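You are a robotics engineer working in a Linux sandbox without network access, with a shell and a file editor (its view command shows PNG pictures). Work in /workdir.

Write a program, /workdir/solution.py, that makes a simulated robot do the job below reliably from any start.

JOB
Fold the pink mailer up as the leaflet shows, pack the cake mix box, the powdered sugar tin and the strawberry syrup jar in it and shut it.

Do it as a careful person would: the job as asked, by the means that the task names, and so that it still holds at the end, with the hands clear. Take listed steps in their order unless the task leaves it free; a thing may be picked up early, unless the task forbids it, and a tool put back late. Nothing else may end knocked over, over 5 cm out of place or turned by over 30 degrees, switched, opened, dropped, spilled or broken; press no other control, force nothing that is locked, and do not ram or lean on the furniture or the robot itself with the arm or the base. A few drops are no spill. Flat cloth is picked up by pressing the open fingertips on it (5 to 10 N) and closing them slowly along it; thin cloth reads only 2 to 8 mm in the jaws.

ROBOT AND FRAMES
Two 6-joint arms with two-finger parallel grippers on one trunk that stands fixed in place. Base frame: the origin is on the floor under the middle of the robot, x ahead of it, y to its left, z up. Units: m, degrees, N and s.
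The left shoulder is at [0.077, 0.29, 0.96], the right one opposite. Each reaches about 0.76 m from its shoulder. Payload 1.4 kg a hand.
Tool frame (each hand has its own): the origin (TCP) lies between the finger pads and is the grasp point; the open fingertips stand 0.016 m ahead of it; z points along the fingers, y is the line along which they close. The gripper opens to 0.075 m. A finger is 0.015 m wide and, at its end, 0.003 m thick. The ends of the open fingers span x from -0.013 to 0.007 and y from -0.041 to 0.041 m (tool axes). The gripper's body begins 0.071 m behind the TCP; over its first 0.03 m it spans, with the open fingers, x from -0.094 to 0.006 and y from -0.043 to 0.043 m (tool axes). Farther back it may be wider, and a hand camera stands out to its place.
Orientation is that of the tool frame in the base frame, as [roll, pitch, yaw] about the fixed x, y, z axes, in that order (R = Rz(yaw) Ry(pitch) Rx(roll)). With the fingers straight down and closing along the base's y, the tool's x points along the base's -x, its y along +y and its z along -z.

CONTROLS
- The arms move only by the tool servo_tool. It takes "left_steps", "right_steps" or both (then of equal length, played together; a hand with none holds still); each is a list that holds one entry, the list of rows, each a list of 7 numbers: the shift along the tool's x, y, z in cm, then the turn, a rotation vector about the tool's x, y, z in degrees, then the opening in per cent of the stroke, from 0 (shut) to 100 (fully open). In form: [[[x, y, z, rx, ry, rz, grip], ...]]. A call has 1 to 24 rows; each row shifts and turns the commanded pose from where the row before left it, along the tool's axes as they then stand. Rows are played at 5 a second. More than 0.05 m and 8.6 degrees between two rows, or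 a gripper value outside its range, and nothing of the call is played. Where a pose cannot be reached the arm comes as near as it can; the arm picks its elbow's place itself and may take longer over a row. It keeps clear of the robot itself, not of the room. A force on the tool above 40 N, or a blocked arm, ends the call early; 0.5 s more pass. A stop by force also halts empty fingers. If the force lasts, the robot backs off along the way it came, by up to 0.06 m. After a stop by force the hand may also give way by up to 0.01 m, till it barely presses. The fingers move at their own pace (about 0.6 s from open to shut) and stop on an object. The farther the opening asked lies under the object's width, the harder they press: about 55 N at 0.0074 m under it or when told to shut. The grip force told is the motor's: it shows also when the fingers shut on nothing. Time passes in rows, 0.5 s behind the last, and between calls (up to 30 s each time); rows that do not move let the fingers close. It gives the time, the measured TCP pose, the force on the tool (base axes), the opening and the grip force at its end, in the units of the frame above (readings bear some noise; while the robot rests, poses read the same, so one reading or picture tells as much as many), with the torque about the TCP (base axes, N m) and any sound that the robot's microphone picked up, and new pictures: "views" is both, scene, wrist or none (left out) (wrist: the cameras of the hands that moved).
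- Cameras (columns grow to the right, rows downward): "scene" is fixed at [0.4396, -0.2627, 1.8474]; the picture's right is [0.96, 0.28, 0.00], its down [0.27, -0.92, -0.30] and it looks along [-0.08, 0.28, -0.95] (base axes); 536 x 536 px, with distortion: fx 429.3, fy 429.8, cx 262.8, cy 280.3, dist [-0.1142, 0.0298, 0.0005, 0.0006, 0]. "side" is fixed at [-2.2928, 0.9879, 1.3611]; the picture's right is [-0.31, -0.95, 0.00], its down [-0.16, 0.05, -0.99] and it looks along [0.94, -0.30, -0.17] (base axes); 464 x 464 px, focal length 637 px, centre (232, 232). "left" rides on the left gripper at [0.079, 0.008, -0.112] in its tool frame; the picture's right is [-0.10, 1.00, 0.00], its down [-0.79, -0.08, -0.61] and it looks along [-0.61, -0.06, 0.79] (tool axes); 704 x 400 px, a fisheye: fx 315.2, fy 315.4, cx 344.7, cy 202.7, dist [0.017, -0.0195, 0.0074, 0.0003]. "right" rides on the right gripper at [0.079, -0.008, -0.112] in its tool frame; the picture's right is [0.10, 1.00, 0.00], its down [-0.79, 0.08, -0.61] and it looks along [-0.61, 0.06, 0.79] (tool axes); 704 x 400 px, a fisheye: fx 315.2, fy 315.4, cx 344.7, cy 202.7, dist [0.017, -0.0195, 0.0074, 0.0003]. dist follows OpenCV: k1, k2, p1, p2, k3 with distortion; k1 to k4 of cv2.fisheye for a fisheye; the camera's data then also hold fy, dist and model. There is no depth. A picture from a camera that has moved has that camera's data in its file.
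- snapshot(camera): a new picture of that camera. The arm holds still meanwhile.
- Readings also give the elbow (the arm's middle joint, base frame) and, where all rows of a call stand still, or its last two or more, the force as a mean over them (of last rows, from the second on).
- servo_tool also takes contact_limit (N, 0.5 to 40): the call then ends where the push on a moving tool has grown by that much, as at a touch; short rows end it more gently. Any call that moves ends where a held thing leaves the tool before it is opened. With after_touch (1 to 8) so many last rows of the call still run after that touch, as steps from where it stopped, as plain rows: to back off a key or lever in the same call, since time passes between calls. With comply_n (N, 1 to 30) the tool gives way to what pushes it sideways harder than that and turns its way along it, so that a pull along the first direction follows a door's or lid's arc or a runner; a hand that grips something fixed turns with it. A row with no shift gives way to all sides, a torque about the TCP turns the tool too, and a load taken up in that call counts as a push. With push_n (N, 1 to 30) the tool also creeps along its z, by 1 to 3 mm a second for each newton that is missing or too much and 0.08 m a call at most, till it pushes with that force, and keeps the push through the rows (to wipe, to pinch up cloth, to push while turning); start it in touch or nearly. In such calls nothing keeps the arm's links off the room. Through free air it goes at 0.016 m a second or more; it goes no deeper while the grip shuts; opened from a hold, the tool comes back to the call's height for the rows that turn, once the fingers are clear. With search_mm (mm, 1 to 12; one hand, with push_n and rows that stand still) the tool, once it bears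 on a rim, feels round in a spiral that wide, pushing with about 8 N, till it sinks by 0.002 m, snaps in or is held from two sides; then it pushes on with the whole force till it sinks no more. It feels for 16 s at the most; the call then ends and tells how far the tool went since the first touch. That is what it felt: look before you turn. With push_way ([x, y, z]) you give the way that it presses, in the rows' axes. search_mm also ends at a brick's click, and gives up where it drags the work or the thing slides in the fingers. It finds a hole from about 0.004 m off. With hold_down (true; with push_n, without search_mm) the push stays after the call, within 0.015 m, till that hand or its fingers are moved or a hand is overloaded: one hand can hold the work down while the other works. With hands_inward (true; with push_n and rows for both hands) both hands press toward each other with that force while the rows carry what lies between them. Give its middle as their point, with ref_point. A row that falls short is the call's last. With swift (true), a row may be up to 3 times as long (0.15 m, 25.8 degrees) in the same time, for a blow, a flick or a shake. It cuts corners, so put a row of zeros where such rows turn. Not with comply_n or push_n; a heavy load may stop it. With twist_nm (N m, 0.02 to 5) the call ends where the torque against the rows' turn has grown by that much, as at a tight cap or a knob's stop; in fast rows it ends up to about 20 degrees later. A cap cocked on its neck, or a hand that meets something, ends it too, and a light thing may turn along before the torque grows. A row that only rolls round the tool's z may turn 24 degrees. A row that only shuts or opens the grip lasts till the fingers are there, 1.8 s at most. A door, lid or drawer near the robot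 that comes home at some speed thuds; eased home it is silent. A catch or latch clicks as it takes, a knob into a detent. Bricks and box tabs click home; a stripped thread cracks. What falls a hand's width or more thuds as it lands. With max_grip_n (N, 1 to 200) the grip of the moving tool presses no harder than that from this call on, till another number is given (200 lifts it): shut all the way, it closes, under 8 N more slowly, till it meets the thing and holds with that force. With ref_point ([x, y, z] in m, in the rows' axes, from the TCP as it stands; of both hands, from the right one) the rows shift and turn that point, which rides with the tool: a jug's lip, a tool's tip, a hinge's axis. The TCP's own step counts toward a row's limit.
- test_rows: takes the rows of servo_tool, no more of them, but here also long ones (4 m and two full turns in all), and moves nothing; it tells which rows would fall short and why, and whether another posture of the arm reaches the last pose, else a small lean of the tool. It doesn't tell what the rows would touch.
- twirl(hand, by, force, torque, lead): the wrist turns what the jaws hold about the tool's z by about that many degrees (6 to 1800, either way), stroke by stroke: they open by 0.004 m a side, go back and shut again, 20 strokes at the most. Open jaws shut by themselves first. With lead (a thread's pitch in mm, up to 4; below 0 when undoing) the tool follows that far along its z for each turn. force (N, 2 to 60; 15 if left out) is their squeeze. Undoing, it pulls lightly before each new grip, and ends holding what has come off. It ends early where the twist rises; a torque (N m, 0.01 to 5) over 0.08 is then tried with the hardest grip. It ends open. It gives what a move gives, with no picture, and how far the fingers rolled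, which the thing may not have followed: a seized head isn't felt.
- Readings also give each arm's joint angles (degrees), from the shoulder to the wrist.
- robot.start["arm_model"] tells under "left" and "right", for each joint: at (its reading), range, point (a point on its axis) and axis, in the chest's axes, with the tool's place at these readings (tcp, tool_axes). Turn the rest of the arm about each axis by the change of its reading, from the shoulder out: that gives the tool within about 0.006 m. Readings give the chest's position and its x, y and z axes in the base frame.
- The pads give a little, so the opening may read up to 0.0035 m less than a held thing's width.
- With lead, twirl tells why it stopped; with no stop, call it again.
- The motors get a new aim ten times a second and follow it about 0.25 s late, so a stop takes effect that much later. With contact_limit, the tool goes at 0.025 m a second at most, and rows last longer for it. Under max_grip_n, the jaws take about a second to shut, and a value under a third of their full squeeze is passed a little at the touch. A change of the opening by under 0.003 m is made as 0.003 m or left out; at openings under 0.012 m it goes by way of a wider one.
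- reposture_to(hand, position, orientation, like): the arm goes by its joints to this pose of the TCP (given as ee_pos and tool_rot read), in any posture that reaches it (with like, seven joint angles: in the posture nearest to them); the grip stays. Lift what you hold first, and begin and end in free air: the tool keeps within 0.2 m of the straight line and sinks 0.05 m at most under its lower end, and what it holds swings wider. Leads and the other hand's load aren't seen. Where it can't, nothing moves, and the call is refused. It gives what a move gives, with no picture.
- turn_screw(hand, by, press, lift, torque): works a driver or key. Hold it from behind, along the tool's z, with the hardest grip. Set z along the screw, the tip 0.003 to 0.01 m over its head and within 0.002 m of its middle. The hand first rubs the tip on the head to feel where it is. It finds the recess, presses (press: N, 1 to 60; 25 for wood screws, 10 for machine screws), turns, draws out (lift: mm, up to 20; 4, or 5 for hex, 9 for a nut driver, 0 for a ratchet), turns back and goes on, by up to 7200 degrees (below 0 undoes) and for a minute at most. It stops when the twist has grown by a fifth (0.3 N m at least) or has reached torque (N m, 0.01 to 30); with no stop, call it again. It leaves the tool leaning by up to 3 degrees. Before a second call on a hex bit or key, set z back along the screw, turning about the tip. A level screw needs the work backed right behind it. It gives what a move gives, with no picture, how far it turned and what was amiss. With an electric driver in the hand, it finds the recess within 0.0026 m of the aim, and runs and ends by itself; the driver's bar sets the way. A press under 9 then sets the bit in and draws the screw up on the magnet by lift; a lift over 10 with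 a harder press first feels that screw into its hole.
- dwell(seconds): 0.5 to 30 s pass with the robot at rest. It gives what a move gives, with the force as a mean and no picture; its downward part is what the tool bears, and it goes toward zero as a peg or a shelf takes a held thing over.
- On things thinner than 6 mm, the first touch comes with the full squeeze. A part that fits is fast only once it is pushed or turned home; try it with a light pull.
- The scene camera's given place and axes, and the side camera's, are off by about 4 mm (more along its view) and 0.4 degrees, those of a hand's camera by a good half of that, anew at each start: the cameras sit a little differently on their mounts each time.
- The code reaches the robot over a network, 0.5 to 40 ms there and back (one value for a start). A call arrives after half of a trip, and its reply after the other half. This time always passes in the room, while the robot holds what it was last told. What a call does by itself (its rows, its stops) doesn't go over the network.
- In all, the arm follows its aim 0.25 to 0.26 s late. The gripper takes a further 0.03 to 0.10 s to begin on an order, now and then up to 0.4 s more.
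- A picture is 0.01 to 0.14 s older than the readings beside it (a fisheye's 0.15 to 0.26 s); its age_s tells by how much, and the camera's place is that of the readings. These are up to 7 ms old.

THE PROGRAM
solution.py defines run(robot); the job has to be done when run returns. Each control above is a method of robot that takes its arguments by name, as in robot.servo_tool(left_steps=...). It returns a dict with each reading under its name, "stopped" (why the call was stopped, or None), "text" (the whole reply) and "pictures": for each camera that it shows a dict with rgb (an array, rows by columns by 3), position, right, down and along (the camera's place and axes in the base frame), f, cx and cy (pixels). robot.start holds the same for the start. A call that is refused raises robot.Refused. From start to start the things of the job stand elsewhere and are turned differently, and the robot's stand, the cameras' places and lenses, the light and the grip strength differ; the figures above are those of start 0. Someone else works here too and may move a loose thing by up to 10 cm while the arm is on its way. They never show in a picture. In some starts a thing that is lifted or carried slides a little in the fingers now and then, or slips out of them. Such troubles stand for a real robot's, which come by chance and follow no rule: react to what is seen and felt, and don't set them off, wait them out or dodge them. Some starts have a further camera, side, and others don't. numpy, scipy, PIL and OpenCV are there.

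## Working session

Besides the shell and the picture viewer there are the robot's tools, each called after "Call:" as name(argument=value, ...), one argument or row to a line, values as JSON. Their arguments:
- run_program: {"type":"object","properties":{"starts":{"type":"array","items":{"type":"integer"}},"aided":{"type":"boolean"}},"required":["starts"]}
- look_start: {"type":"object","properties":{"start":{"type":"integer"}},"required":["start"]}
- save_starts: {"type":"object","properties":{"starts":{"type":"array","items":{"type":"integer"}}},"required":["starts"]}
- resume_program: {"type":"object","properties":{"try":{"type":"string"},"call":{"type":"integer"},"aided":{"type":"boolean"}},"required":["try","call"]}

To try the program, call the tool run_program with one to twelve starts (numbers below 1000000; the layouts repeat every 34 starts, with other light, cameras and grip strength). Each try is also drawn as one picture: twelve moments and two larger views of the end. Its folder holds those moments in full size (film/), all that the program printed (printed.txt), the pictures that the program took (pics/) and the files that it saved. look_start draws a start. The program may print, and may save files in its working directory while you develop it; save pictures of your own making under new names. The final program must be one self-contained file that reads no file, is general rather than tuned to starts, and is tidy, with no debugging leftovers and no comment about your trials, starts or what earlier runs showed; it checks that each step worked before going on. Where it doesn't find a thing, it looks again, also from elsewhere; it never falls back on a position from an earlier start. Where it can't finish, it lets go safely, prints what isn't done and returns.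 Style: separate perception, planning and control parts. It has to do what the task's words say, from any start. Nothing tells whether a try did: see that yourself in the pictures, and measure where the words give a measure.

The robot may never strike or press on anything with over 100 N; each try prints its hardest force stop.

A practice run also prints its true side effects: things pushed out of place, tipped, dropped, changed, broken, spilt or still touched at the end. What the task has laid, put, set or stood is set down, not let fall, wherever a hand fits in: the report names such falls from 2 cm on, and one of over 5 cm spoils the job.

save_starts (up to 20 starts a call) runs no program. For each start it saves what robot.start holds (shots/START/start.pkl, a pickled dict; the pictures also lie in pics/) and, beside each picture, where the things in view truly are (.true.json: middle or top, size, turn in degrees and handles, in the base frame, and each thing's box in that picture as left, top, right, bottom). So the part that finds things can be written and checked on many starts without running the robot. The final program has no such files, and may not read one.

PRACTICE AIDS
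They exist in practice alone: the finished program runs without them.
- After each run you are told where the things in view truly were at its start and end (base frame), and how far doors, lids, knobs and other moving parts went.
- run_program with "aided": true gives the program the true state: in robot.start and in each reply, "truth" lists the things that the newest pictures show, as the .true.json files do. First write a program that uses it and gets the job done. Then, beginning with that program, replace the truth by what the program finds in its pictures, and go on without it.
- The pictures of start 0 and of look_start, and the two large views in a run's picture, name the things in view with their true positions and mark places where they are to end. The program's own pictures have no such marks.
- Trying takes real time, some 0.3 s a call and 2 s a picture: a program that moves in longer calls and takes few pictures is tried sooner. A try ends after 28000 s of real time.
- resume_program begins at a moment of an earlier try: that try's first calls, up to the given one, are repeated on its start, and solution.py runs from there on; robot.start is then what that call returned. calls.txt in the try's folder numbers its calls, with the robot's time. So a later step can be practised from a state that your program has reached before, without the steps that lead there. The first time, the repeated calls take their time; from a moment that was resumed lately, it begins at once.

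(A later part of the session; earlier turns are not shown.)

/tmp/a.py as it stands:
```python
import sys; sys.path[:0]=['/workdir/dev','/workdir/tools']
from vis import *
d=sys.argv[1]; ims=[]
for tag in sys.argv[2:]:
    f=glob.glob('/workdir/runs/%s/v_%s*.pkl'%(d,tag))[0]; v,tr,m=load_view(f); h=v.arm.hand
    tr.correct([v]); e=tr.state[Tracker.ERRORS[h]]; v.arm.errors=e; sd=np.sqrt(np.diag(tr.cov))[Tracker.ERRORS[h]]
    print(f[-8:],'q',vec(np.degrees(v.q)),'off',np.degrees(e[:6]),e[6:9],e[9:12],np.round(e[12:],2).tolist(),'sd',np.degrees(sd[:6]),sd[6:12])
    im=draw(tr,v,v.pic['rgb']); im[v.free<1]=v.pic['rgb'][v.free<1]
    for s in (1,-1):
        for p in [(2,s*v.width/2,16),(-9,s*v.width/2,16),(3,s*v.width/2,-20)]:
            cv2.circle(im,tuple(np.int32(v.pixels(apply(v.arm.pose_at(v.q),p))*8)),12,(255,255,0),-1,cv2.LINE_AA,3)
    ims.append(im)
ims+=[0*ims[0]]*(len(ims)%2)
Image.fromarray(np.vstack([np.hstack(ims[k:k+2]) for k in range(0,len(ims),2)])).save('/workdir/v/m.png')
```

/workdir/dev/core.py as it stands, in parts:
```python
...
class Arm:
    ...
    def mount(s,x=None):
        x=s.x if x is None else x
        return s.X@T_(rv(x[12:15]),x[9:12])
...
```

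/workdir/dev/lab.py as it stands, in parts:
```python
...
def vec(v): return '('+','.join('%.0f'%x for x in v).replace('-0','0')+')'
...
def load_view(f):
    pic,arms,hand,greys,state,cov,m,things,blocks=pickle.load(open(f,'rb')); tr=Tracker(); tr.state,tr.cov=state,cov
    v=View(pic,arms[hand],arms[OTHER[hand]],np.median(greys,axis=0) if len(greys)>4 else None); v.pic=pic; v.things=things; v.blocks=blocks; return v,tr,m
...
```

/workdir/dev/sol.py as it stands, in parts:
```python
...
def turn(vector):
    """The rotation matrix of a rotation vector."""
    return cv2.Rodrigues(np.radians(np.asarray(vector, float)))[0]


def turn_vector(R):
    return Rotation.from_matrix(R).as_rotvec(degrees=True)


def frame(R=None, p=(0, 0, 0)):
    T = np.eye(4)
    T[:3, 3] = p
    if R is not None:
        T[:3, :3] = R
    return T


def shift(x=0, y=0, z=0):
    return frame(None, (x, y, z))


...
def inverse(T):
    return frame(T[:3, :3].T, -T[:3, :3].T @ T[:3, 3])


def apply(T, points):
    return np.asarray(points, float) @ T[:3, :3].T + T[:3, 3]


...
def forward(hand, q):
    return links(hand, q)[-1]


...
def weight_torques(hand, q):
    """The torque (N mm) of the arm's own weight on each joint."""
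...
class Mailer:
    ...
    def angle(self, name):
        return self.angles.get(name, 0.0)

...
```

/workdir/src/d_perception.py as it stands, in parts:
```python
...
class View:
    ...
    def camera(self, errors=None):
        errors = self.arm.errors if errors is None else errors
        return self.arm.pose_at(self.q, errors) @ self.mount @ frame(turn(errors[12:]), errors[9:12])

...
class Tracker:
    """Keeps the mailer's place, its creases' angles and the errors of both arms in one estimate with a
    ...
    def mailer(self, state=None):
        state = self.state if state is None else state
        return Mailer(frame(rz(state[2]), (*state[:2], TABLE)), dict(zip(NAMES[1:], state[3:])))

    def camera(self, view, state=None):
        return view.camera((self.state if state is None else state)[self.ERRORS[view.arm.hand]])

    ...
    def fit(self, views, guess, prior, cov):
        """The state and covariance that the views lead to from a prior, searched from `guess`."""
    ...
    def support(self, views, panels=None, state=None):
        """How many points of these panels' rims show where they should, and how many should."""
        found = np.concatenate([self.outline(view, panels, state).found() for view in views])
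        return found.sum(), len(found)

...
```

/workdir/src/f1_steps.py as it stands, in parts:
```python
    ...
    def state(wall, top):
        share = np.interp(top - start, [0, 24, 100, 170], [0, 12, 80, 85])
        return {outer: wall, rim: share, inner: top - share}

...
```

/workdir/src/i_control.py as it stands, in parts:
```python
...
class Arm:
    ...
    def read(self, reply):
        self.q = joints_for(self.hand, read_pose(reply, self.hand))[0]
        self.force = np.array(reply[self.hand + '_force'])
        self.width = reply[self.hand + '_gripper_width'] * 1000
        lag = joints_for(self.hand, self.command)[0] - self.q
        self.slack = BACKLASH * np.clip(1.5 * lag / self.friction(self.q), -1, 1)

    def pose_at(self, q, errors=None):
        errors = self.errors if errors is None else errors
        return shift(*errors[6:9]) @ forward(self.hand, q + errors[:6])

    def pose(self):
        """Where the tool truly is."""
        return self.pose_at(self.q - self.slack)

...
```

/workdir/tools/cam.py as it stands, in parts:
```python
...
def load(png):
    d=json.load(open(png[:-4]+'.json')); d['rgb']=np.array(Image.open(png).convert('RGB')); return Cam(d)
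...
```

```bash
cd /workdir && python3 /tmp/a.py 083_start15 053r 054l 082r 083l; awk '{print}' runs/083_start15/log.txt | grep -E "^==| R e\(" | sed -n 18,50p | cut -c1-110 | sed -E 's/ +/ /g'
```

```text
053r.pkl q (-19,13,40,29,17,20) off [ 0.5  0.3  1.3  3.1 -1.5  2.2] [ 5.5 -2.4 -1.2] [ 2.   2.8 -5.5] [-0.62, -0.06, -0.13] sd [0.2 0.2 0.2 0.2 0.1 0.3] [1.3 1.1 0.9 0.6 0.6 0.6]
054l.pkl q (-47,73,-58,51,-4,-45) off [-0.1  1.4  0.2  2.6  0.   2.7] [ 1.2 -4.   1.8] [-1.  3. -5.] [0.16, -0.04, 0.05] sd [0.1 0.2 0.3 0.4 0.2 0.3] [0.6 0.6 1.8 0.7 0.7 0.7]
082r.pkl q (9,8,48,29,0,-17) off [ 0.1  0.1  0.9  2.7 -1.2  2.4] [ 5.  -1.6 -3.7] [ 2.1  3.2 -5.4] [-0.57, -0.15, -0.2] sd [0.2 0.2 0.2 0.2 0.2 0.3] [1.3 1.1 0.9 0.6 0.5 0.6]
083l.pkl q (-41,72,-59,74,0,-38) off [ 0.1  1.6 -0.7  3.1  0.3  3.1] [ 1.2 -3.7 -0.3] [-0.9  3.4 -7.2] [0.1, -0.08, 0.03] sd [0.1 0.1 0.3 0.3 0.2 0.3] [0.8 0.7 1.6 0.6 0.6 0.5]
 shut R e(1,2,-7) F(0,-6,25) w64 | 
 top 50 R e(-3,27,-17) F(2,0,11) w27 | M(354,-168,-122)
 slid R e(-4,7,-5) F(0,-4,7) w0 L e(6,5,-7) F(-5,0,6) w0 | M(342,-118,-129)
 above R e(0,0,1) F(0,0,-1) w75 | 
 shut R e(0,1,-7) F(1,-6,24) w64 | fr=1
 top 50 R e(0,14,-1) F(1,0,18) w64 | M(347,-121,-129) fr=45
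 above L e(0,1,0) F(0,1,-2) w43 R e(1,1,-1) F(0,1,1) w0 | 
 fold L e(-1,3,-2) F(0,-6,6) w23 R e(9,-2,-8) F(-1,1,17) w0 | fr=138 r.frea=-6 l.frea=-6
 crush 23 L e(-1,-7,-11) F(-1,-2,22) w24 R e(22,-28,-12) F(-1,-4,23) w0 | fr=148 r.frea=-25 l.frea=-26
== 4 fold[('back ear', 1)] t=308 call 282 cpu 44
 above R e(-1,-1,-1) F(-1,-3,1) w66 | 
 shut R e(-6,-2,-6) F(0,-6,21) w54 | 
 top 50 R e(-4,2,3) F(-1,0,16) w54 | r.baea=49
 above R e(-1,-3,-1) F(-1,-1,0) w44 L e(-1,-2,-10) F(5,-2,-1) w0 | 
 fold R e(2,-2,1) F(-2,-2,1) w24 L e(-5,-3,-10) F(-4,2,14) w0 | r.baea=157
== 5 fold[('back ear', -1)] t=372 call 350 cpu 53
 above R e(3,8,-5) F(1,3,1) w67 | 
 shut R e(2,8,-12) F(0,-3,19) w65 | 
 top 50 R e(8,26,-20) F(-1,1,8) w40 | M(349,-145,-132) l.baea=11
 above L e(-10,-1,14) F(0,0,-1) w45 R e(-3,1,0) F(1,0,2) w0 | 
 fold L e(-4,4,-5) F(2,-1,1) w26 R e(2,8,-5) F(1,0,11) w0 | l.baea=160
== 6 fold[('front ear', 1)] t=428 call 410 cpu 58
 slid R e(15,2,-3) F(-2,1,1) w0 L e(1,5,-11) F(1,-5,7) w0 | M(372,-116,-132)
 slid R e(10,-15,-4) F(-1,0,0) w0 L e(-1,-3,-7) F(-2,5,7) w0 | M(367,-169,-126)
 slid R e(18,-6,-3) F(-1,0,2) w0 L e(-2,6,-8) F(2,2,7) w0 | 
 slid R e(20,-3,-3) F(-2,0,0) w0 L e(4,4,-9) F(4,1,9) w0 | 
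 sweep R e(5,-8,2) F(2,1,0) w0 L e(-2,-3,-2) F(-1,2,4) w2 | r.frea=172
== 7 fold[('front ear', -1)] t=621 call 565 cpu 137
 sweep L e(4,-2,-7) F(0,5,-1) w0 R e(1,0,-1) F(1,-2,7) w2 | l.frea=172
== 8 raise_back[] t=655 call 598 cpu 143
 slid R e(27,-7,-1) F(-1,-1,0) w0 L e(2,2,-4) F(5,-1,9) w0 | M(330,-159,-115) r.baea=81
 slid R e(24,1,-3) F(-2,-1,1) w0 L e(1,2,-6) F(3,-4,9) w0 | M(327,-123,-103) r.baea=103 l.in=16
 slid R e(27,-2,-2) F(-1,0,1) w0 L e(1,-1,-5) F(4,0,10) w0 | M(328,-120,-101) r.baea=90
```

View /workdir/v/m.png

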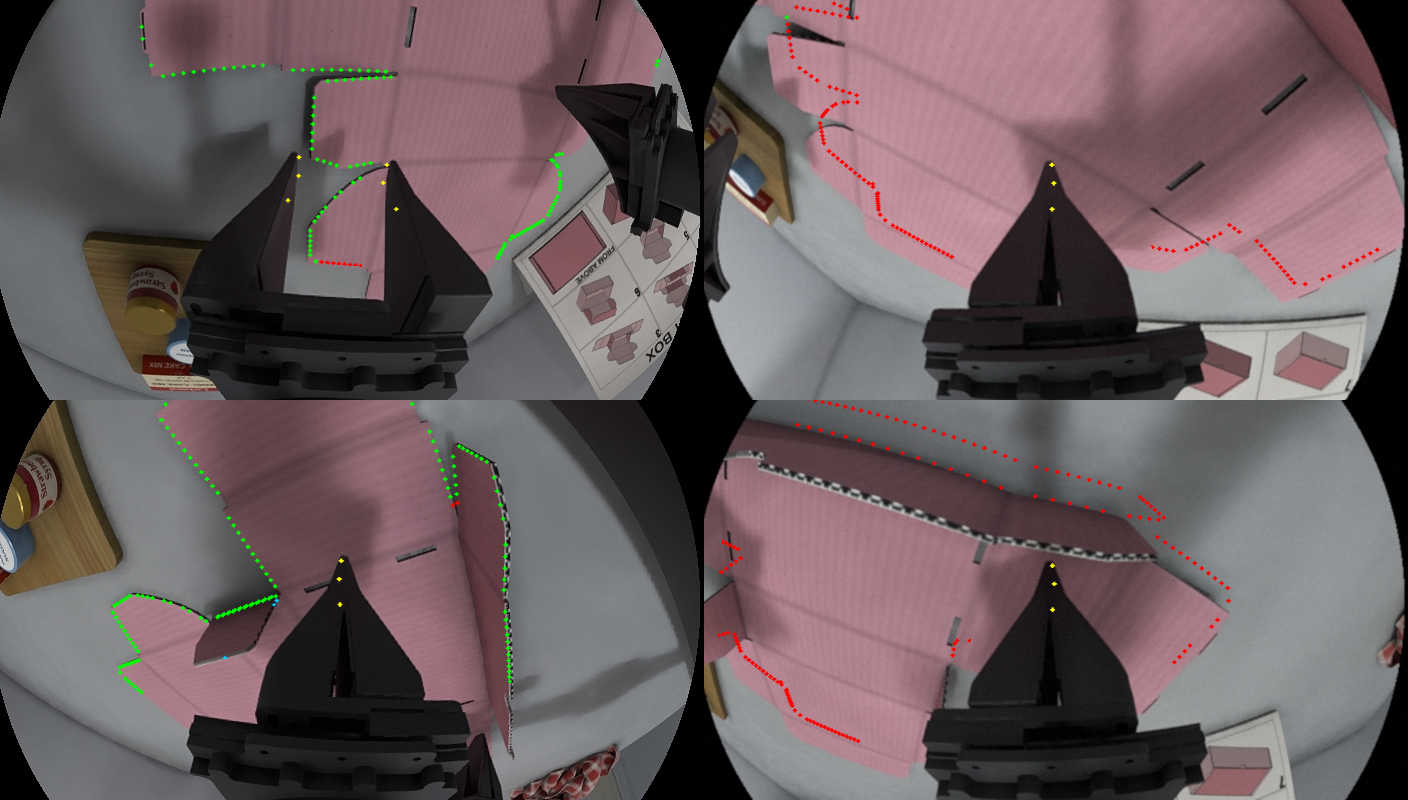

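```bash
cd /workdir && sed -n 1,100p src/b_robot.py; ls runs/083_start15 | grep -v "^v_\|^st_"; ls runs/083_start15/pics | sed -n 100,108p
```

```text
# ---------------------------------------------------------------------------------------------
# Model of the robot
# ---------------------------------------------------------------------------------------------

HANDS = ('left', 'right')
OTHER = {'left': 'right', 'right': 'left'}
MOUNT = {'left': np.array([60., 300, 960]), 'right': np.array([60., -300, 960])}
UPPER_ARM, FOREARM, WRIST = 264, np.array([245., 0, 60]), 74
FLANGE_TO_TOOL = np.array([[0, 0, 1.], [0, 1, 0], [-1, 0, 0]])
WRIST_TO_TCP = np.array([44, 0, 166.3])
LOW = np.radians([-148, -88, -88, -88, -88, -118])
HIGH = np.radians([148, 118, 85, 88, 88, 118])
DOWN = np.diag([-1., 1, -1])
CAMERA = np.array([79., 0, -112])       # in the tool frame
OPEN = 75
TABLE = 740
PLATE = np.array(list(product((20, 60, 100, 140), range(-360, 361, 40), [860], [24])))      # balls on the trunk's plate


def links(hand, q):
    """Frames of the shoulder, the elbow, the forearm's end, the two wrist links and the tool."""
    a = np.degrees(q)
    R = rz(a[0])
    shoulder = MOUNT[hand] + 20 * R[:, 0]
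    upper = R @ ry(a[1])
    elbow = shoulder + UPPER_ARM * upper[:, 2]
    fore = upper @ ry(a[2])
    end = elbow + fore @ FOREARM
    pitched = fore @ ry(a[3])
    centre = end + WRIST * pitched[:, 0]
    yawed = pitched @ rz(a[4])
    tool = yawed @ rx(a[5]) @ FLANGE_TO_TOOL
    return [frame(R, shoulder), frame(upper, elbow), frame(fore, end), frame(pitched, end),
            frame(yawed, centre), frame(tool, centre + tool @ WRIST_TO_TCP)]


def forward(hand, q):
    return links(hand, q)[-1]


def joints_for(hand, T):
    """Joint angles for a tool pose, and the room (degrees) that they leave to the limits."""
    R = T[:3, :3]
    centre = T[:3, 3] - R @ WRIST_TO_TCP - MOUNT[hand]
    swing = np.arctan2(centre[1], centre[0])
    W = rz(-np.degrees(swing)) @ R @ FLANGE_TO_TOOL.T
    pitch = np.arctan2(-W[2, 0], W[0, 0])
    x, z = np.hypot(centre[0], centre[1]) - 20 - WRIST * np.cos(pitch), centre[2] + WRIST * np.sin(pitch)
    fore, span = np.linalg.norm(FOREARM), np.hypot(x, z)
    bend = np.arccos(np.clip((span ** 2 - UPPER_ARM ** 2 - fore ** 2) / (2 * UPPER_ARM * fore), -1, 1))
    shoulder = np.arctan2(x, z) - np.arctan2(fore * np.sin(bend), UPPER_ARM + fore * np.cos(bend))
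    elbow = bend - np.arctan2(FOREARM[0], FOREARM[2])
    q = np.array([swing, shoulder, elbow, pitch - shoulder - elbow,
                  np.arcsin(np.clip(W[1, 0], -1, 1)), np.arctan2(-W[1, 2], W[1, 1])])
    return q, min(room_of(q), 7 + (UPPER_ARM + fore - span - 8) * 0.9)


def room_of(q):
    """Degrees to the nearest joint limit, a stretched elbow included."""
    return np.degrees(min((q - LOW).min(), (HIGH - q).min(), q[2] + np.arctan2(FOREARM[0], FOREARM[2]) - 0.2))


def joint_axes(hand, chain):
    """The direction of each joint's axis, and a point on it."""
    axes = np.array([chain[0][:3, 2], chain[0][:3, 1], chain[0][:3, 1], chain[0][:3, 1], chain[3][:3, 2], chain[4][:3, 0]])
    return axes, np.array([MOUNT[hand]] + [chain[i][:3, 3] for i in (0, 1, 2, 4, 4)])


def jacobian(hand, q):
    """Shift (mm) and turn (rad) of the tool for each radian of each joint."""
    chain = links(hand, q)
    axes, points = joint_axes(hand, chain)
    return np.vstack([np.cross(axes, chain[5][:3, 3] - points).T, axes.T])


def weight_torques(hand, q):
    """The torque (N mm) of the arm's own weight on each joint."""
    chain = links(hand, q)
    axes, points = joint_axes(hand, chain)
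    centres = np.array([chain[1][:3, 3], chain[2][:3, 3], chain[4][:3, 3], apply(chain[5], (-40, 0, -100))])
    borne = 9.8 * np.array([1.25, .97, .4, .7]) * (np.arange(4) >= np.array([0, 0, 1, 2, 3, 3])[:, None])
    levers = borne @ centres - borne.sum(1)[:, None] * points
    return levers[:, 0] * axes[:, 1] - levers[:, 1] * axes[:, 0]


def tip(y=0.0):
    """A point between the fingertips, in the tool frame."""
    return np.array([-3, y, 16.])


# Balls that cover an arm: link, centre, radius, and the finger that it rides on. The first ones,
# up to HAND_BALLS, lie within the finer outline of hand_points.
BALLS = np.array(
    [[5, x, s * y, z, r, s] for s in (1, -1)
     for x, y, z, r in [(-4, 4, 4, 8), (-12, 12, -24, 10), (-11, 24, -62, 14), (-93, 22, -61, 13)]] +
    [[5, -59, 45, -95, 14, 0], [5, -59, -45, -95, 14, 0], [5, 92, 0, -122, 16, 0], [5, 36, 0, -115, 13, 0],
     [5, -42, 0, -135, 30, 0], [4, 0, 0, 0, 38, 0], [3, 10, 0, 0, 54, 0], [3, 71, 0, 66, 41, 0],
     [2, -50, 0, -8, 40, 0], [2, -100, 0, -10, 33, 0], [2, -160, 0, -10, 34, 0], [2, -245, 0, -60, 45, 0]], float)
HAND_BALLS = 8
RADII = BALLS[:, 4]
calls.txt
film
film.png
log.txt
pics
printed.txt
solution.py
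239_right.png
264_left.json
264_left.png
265_right.json
265_right.png
269_left.json
269_left.png
270_right.json
270_right.png
```

```bash
cd /workdir && sed -n '/^ARM_\|^class Tracker/,/def correct/p' src/d_perception.py | sed -n 1,135p
```

```text
ARM_DOUBT = np.r_[np.radians([3.5] * 6), [15] * 3, [1.8] * 3, [.25] * 3]
ARM_DRIFT = np.r_[np.radians([.03, .05, .05, .08, .08, .08]), [.15] * 3, [.02] * 3, [.005] * 3]


class Tracker:
    """Keeps the mailer's place, its creases' angles and the errors of both arms in one estimate with a
    covariance, and corrects it by the edges that the hands' cameras show."""

    ERRORS = {hand: slice(len(NAMES) + 2 + 15 * k, len(NAMES) + 17 + 15 * k) for k, hand in enumerate(HANDS)}
    NUDGE = np.r_[.1, .1, .02, [.1] * (len(NAMES) - 1), ARM_DOUBT / 200, ARM_DOUBT / 200]

    def __init__(self):
        self.state = np.r_[350, 0, -90, np.zeros(len(NAMES) + 29)]
        self.cov = np.diag(np.r_[20, 20, 4, [.3] * (len(NAMES) - 1), ARM_DOUBT, ARM_DOUBT] ** 2)
        self.random = np.random.default_rng(0)
        self.locked = set()     # creases that can no longer move

    def mailer(self, state=None):
        state = self.state if state is None else state
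        return Mailer(frame(rz(state[2]), (*state[:2], TABLE)), dict(zip(NAMES[1:], state[3:])))

    def camera(self, view, state=None):
        return view.camera((self.state if state is None else state)[self.ERRORS[view.arm.hand]])

    def outline(self, view, panels=None, state=None):
        return Outline(view, self.mailer(state), self.camera(view, state), panels)

    def shaken(self, shift_by, turn_by, bend_by=0.0, pose=None):
        """Allows for the mailer having been pushed, to about `pose` if that is given."""
        if pose is not None:
            self.state[:3] = *pose[:2, 3], heading(pose)
        doubt = np.r_[shift_by, shift_by, turn_by, [bend_by * (name not in self.locked) for name in NAMES[1:]]]
        self.cov[np.diag_indices(len(doubt))] += doubt ** 2

    def bent(self, name, angle, doubt):
        """Forgets what was known of a crease, and expects it at this angle."""
        k = 2 + NAMES.index(name)
        self.cov[k] = self.cov[:, k] = 0
        self.state[k], self.cov[k, k] = angle, doubt ** 2

    def lock(self, names):
        """These creases stand square for good."""
        for name in names:
            self.bent(name, 90, 0.3)
            self.locked.add(name)

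    def anchor(self):
        """Ties the room's frame to the left arm's foot, so that it cannot drift from under what was found in it."""
        k = np.array([0, 6, 7])
        ties = self.ERRORS['left'].start + k
        self.cov -= self.cov[:, ties] @ np.linalg.solve(self.cov[np.ix_(ties, ties)] + np.diag(ARM_DRIFT[k] ** 2), self.cov[ties])

    def fit(self, views, guess, prior, cov):
        """The state and covariance that the views lead to from a prior, searched from `guess`."""
        state, information = guess.copy(), 0
        for widest, tries, reach in ((1, 8, 50), (0.5, 3, 25), (0.15, 0, 10), (0.03, 0, 6)):
            outlines = [o for o in (self.outline(view, None, state) for view in views) if len(o.at)]
            if not outlines:
                break
            nudged = [(s, self.mailer(s)) for s in state + np.diag(self.NUDGE)]
            slopes = np.hstack([[((o.pixels(mailer, self.camera(o.view, s)) - o.at) * o.normal).sum(1) for s, mailer in nudged]
                                for o in outlines]).T / self.NUDGE
            offsets, strengths = map(np.vstack, zip(*[o.candidates(reach) for o in outlines]))
            noise = np.hypot(0.7, 0.5 / np.concatenate([o.pixel for o in outlines]))
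            starts = [(0 * state, widest), (0 * state, widest / 3)]
            starts += [(widest * change, widest / 2) for change in self.random.multivariate_normal(0 * state, cov, tries)]
            change, information = match_edges(slopes, offsets, strengths, noise, cov, prior - state, starts)
            state += change
        cov = np.linalg.inv(np.linalg.inv(cov) + information)
        return state, (cov + cov.T) / 2

    def correct(self, views, loose=(), reach=130, spin=35):
```

```bash
cd /workdir && grep -n "def camera" -A8 src/d_perception.py | head -24; grep -n "self.q\b" src/d_perception.py; cat > tools/campose.py <<'E'
import os; os.environ['OMP_NUM_THREADS']=os.environ['OPENBLAS_NUM_THREADS']='1'
import sys; sys.path[:0]=['/workdir/dev']
from lab import *
from multiprocessing import Pool
def one(d):
    fs=sorted(glob.glob(d+'/v_*.pkl'))[:100]; out=[]
    for i,f in enumerate(fs[:-2]):
        v,_,m=load_view(f); _,_,_,_,state,cov,*_=pickle.load(open(fs[i+2 if fs[i][-5]=='l' and fs[i+1][-5]=='r' else i+1],'rb'))
        if i<8: state=pickle.load(open(fs[19],'rb'))[4]
        tr=Tracker(); s=state.copy(); sl=Tracker.ERRORS[v.arm.hand]; k=np.arange(len(s))[sl][9:]
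        if np.abs(s[:2]-m.pose[:2,3]).max()>35: continue
        s[3:3+len(NAMES)-1]=[m.angle(n) for n in NAMES[1:]]
        sd=np.full(len(s),1e-4); sd[k]=[10,10,10,2.5,2.5,2.5]
        st,c=tr.fit([v],s,s,np.diag(sd**2)); a,b=tr.support([v],None,st)
        if b<50 or a<.85*b: continue
        T=m.pose@inverse(tr.mailer(st).pose)@tr.camera(v,st)
        out.append((d[-2:],f[-8:-4],v.arm.hand,v.q,T,c[np.ix_(k,k)],inverse(v.arm.pose_at(v.q,np.zeros(15)))@v.camera(np.zeros(15)),st[k]-s[k]))
    return out
if __name__=='__main__':
    r=Pool(2).map(one,sorted(glob.glob('/workdir/runs/%s_*'%sys.argv[1]))); pickle.dump(sum(r,[]),open('/tmp/cam.pkl','wb')); print([len(x) for x in r])
E
time python3 tools/campose.py 083
```

```text
86:    def camera(self, errors=None):
87-        errors = self.arm.errors if errors is None else errors
88-        return self.arm.pose_at(self.q, errors) @ self.mount @ frame(turn(errors[12:]), errors[9:12])
89-
90-    def project(self, local):
91-        """Pixels of points that are given in the camera's frame."""
92-        radius = np.hypot(local[..., 0], local[..., 1]) + 1e-9
93-        angle = np.arctan2(radius, local[..., 2])
94-        bent = angle * np.polyval(self.lens, np.minimum(angle, 1.3) ** 2)
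--
266:    def camera(self, view, state=None):
267-        return view.camera((self.state if state is None else state)[self.ERRORS[view.arm.hand]])
268-
269-    def outline(self, view, panels=None, state=None):
270-        return Outline(view, self.mailer(state), self.camera(view, state), panels)
271-
272-    def shaken(self, shift_by, turn_by, bend_by=0.0, pose=None):
273-        """Allows for the mailer having been pushed, to about `pose` if that is given."""
274-        if pose is not None:
41:        self.arm, self.q, self.width = arm, arm.q - arm.slack, arm.width
88:        return self.arm.pose_at(self.q, errors) @ self.mount @ frame(turn(errors[12:]), errors[9:12])
[84, 86, 90, 73, 87, 73, 68, 85, 68, 88]
real	1m2.716s
user	1m41.820s
sys	0m1.545s
```

```bash
cd /workdir && cat > /tmp/reg.py <<'E'
import os; os.environ['OMP_NUM_THREADS']=os.environ['OPENBLAS_NUM_THREADS']='1'
import sys; sys.path[:0]=['/workdir/dev']
from lab import *
from scipy.optimize import least_squares
D=pickle.load(open('/tmp/cam.pkl','rb'))
def model(h,q,mount,p,kind):
    dq=p[:6].copy(); tau=weight_torques(h,q)/STIFFNESS
    if 'f' in kind: dq[1:5]+=p[15:19]*tau[1:5]
    if 's' in kind: dq+=p[19:25]*q
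    return shift(*p[6:9])@forward(h,q+dq)@mount@frame(turn(p[12:15]),p[9:12])
tot={}
for key in sorted({(d[0],d[2]) for d in D}):
    d=[x for x in D if (x[0],x[2])==key]; W=[np.linalg.cholesky(np.linalg.inv(x[5]*4+np.diag([.4]*3+[.1]*3)**2)).T for x in d]; o=''
    for kind in ('','f','s','fs'):
        sd=np.r_[ARM_DOUBT,[.3]*4,[.03]*6]
        def E(p):
            r=[]
            for x in d:
                T=inverse(model(x[2],x[3],x[6],p,kind))@x[4]; r.append(np.r_[T[:3,3],turn_vector(T[:3,:3])])
            return r
        f=least_squares(lambda p:np.r_[np.concatenate([w@e for w,e in zip(W,E(p))]),p/sd],np.zeros(25),loss='soft_l1',x_scale=sd,max_nfev=12)
        tot[kind]=tot.get(kind,0)+f.cost; o+=' | %s %.0f'%(kind,f.cost)
        if kind=='f': o+=' '+str(np.round(f.x[15:19],2).tolist())
        if kind=='fs': o+=' '+vec(f.x[15:19]*100)+vec(f.x[19:]*1000)
    print(key[0],key[1][0],len(d),o)
print(tot)
E
time python3 /tmp/reg.py
```

```text
12 l 43  |  70 | f 52 [0.15, -0.13, 0.15, -0.03] | s 53 | fs 48 (-9,0,21,2)(2,28,2,6,2,-4)
12 r 43  |  106 | f 80 [0.05, -0.11, 0.18, -0.01] | s 84 | fs 109 (5,0,6,0)(0,1,5,-2,0,-1)
15 l 39  |  282 | f 246 [0.24, 0.51, 0.02, -0.1] | s 231 | fs 195 (-137,40,11,37)(-1,111,-37,-27,20,-6)
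15 r 51  |  101 | f 86 [0.15, -0.18, 0.24, 0.15] | s 84 | fs 76 (-13,24,11,9)(-4,27,5,1,2,-4)
17 l 35  |  75 | f 55 [0.12, -0.0, 0.15, -0.1] | s 59 | fs 52 (3,10,17,-5)(-3,8,2,-1,-1,-4)
17 r 38  |  95 | f 82 [0.1, 0.01, 0.1, 0.27] | s 83 | fs 81 (16,4,8,20)(-2,-6,0,-2,-4,-2)
23 l 40  |  97 | f 85 [0.13, -0.07, 0.11, -0.19] | s 80 | fs 80 (-4,-10,9,-4)(-3,10,-6,-4,9,-3)
23 r 47  |  144 | f 132 [0.11, -0.05, 0.17, 0.09] | s 118 | fs 117 (6,19,-8,-1)(2,0,-6,-22,-4,-6)
24 l 33  |  70 | f 59 [0.17, 0.02, 0.14, 0.1] | s 61 | fs 57 (10,18,13,6)(-6,7,4,2,-3,-1)
24 r 40  |  96 | f 86 [0.05, -0.21, 0.19, 0.03] | s 84 | fs 81 (-24,3,13,0)(1,30,3,-1,-1,-4)
28 l 32  |  54 | f 39 [0.12, -0.08, 0.18, 0.05] | s 74 | fs 100 (-3,2,9,0)(-6,-6,3,8,0,-4)
28 r 36  |  68 | f 62 [0.09, -0.16, 0.11, 0.22] | s 57 | fs 56 (17,-4,-4,14)(-4,-10,-3,-13,-2,-3)
30 l 36  |  59 | f 51 [0.09, -0.01, 0.09, -0.13] | s 50 | fs 48 (22,1,2,-2)(-1,-13,-1,-8,6,-2)
30 r 32  |  57 | f 49 [0.07, -0.02, 0.13, 0.28] | s 47 | fs 42 (0,13,9,0)(-5,6,0,-4,-13,-4)
t0 l 42  |  35 | f 19 [0.08, 0.13, 0.18, -0.04] | s 24 | fs 15 (5,11,19,-1)(4,9,-1,-5,-6,-3)
t0 r 42  |  33 | f 28 [0.04, -0.12, 0.12, 0.58] | s 20 | fs 30 (5,1,-1,6)(0,8,7,-9,-13,-8)
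t3 l 40  |  85 | f 60 [0.16, 0.01, 0.18, -0.04] | s 65 | fs 55 (35,27,4,10)(2,-11,7,-5,7,-1)
t3 r 45  |  94 | f 83 [0.06, -0.07, 0.13, -0.1] | s 79 | fs 77 (21,-13,7,11)(-1,-18,-6,-9,8,-3)
t9 l 43  |  57 | f 44 [0.12, -0.08, 0.12, 0.12] | s 45 | fs 41 (9,-4,14,5)(-3,5,3,4,-4,-1)
t9 r 45  |  56 | f 45 [0.08, 0.08, 0.12, 0.03] | s 46 | fs 42 (10,3,14,0)(-3,-4,0,3,-4,-4)
{'': np.float64(1735.1983750383265), 'f': np.float64(1440.8168266109149), 's': np.float64(1442.9824751206916), 'fs': np.float64(1400.078301792111)}
real	2m48.530s
user	2m48.319s
sys	0m0.036s
```

```bash
cd /workdir && cat > /tmp/reg2.py <<'E'
exec(open('/tmp/reg.py').read().split('tot={}')[0])
d=[x for x in D if (x[0],x[2])==('15','left')]; W=[np.linalg.cholesky(np.linalg.inv(x[5]*4+np.diag([.4]*3+[.1]*3)**2)).T for x in d]
sd=ARM_DOUBT
def E(p,d): return [np.r_[(T:=inverse(model(x[2],x[3],x[6],np.r_[p,[.11]*4],'f'))@x[4])[:3,3],turn_vector(T[:3,:3])] for x in d]
f=least_squares(lambda p:np.r_[np.concatenate([w@e for w,e in zip(W,E(p,d))]),p/sd],np.zeros(15),loss='cauchy',x_scale=sd,max_nfev=15)
print(np.degrees(f.x[:6]),f.x[6:])
for x in d:
    A=model(x[2],x[3],x[6],np.r_[f.x,[.11]*4],'f'); t=apply(inverse(x[6]),tip()); e=apply(x[4],t)-apply(A,t)
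    if np.linalg.norm(e)>3 or x[3][2]<-.6: print(x[1],vec(np.degrees(x[3])),vec(e),np.round(turn_vector(x[4][:3,:3]@A[:3,:3].T),1))
E
python3 /tmp/reg2.py; grep -c . runs/083_start15/calls.txt; cat runs/083_start15/pics/264_left.json | tr -d ' \n' | cut -c1-600
```

```text
[ 0.6  0.7 -1.5  3.2  0.1  3.3] [ 7.3 -2.  -0.3 -0.7 -1.4 -2.7  0.  -0.1 -0. ]
003l (-16,-7,18,62,4,-17) (2,-3,0) [-0.4 -0.1  0.4]
007l (-25,-8,20,55,-7,16) (1,-4,0) [-0.3 -0.3  0.3]
046l (-49,17,35,18,2,-103) (2,2,2) [-0.5  0.1  0.1]
054l (-47,73,-58,51,-4,-45) (-3,6,-5) [ 1.1  1.1 -0.8]
058l (-47,73,-59,51,-4,-45) (-5,8,-8) [ 1.5  1.6 -0.8]
064l (-34,73,-61,48,-19,0) (-5,-1,4) [0.5 0.3 0.1]
069l (-35,69,-52,71,-1,-78) (3,-1,6) [-0.7 -0.7 -0.2]
075l (-42,33,-1,49,-31,86) (-3,-2,3) [-0.  -0.3  0.3]
083l (-41,72,-59,74,0,-38) (-6,5,-6) [ 1.7  1.  -0.6]
087l (-41,71,-58,73,-2,-37) (-6,6,-7) [ 1.7  1.4 -0.5]
091l (-41,72,-59,74,0,-38) (-8,5,-6) [ 1.8  1.5 -0.5]
095l (-42,73,-61,75,0,-37) (-8,7,-10) [ 2.   1.8 -0.4]
998
{"position":[0.1837,0.1237,0.9559],"right":[0.8378,0.5458,0.0178],"down":[0.1478,-0.2581,0.9547],"along":[0.5257,-0.7972,-0.2969],"f":315.2,"cx":344.7,"cy":202.7,"fy":315.4,"dist":[0.017,-0.0195,0.0074,0.0003],"model":"fisheye","age_s":0.255}
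```

```bash
cd /workdir; wc -l src/*.py; ls tools dev
```

```text
   116 src/a_geometry.py
   127 src/b_robot.py
   125 src/c_mailer.py
   462 src/d_perception.py
    83 src/e_eyes.py
   258 src/f0_planning.py
   516 src/f1_steps.py
   177 src/g_stands.py
   265 src/i_control.py
   447 src/j_moves.py
   230 src/k_job.py
  2806 total
dev:
__pycache__
body.py
core.py
flat.py
kin.py
lab.py
layouts.py
leaflets.pkl
s29a.pkl
sk.py
sol.py
src_old
vis.py
x1.py
x2.py

tools:
__pycache__
blk.py
build.py
cam.py
campose.py
cmap.py
crop.py
dry.py
ed.py
evalblk.py
exp
fitcol.py
fmap.py
fric.py
fshow.py
log
mont.py
packs.py
sum
topall.py
wrench.py
```

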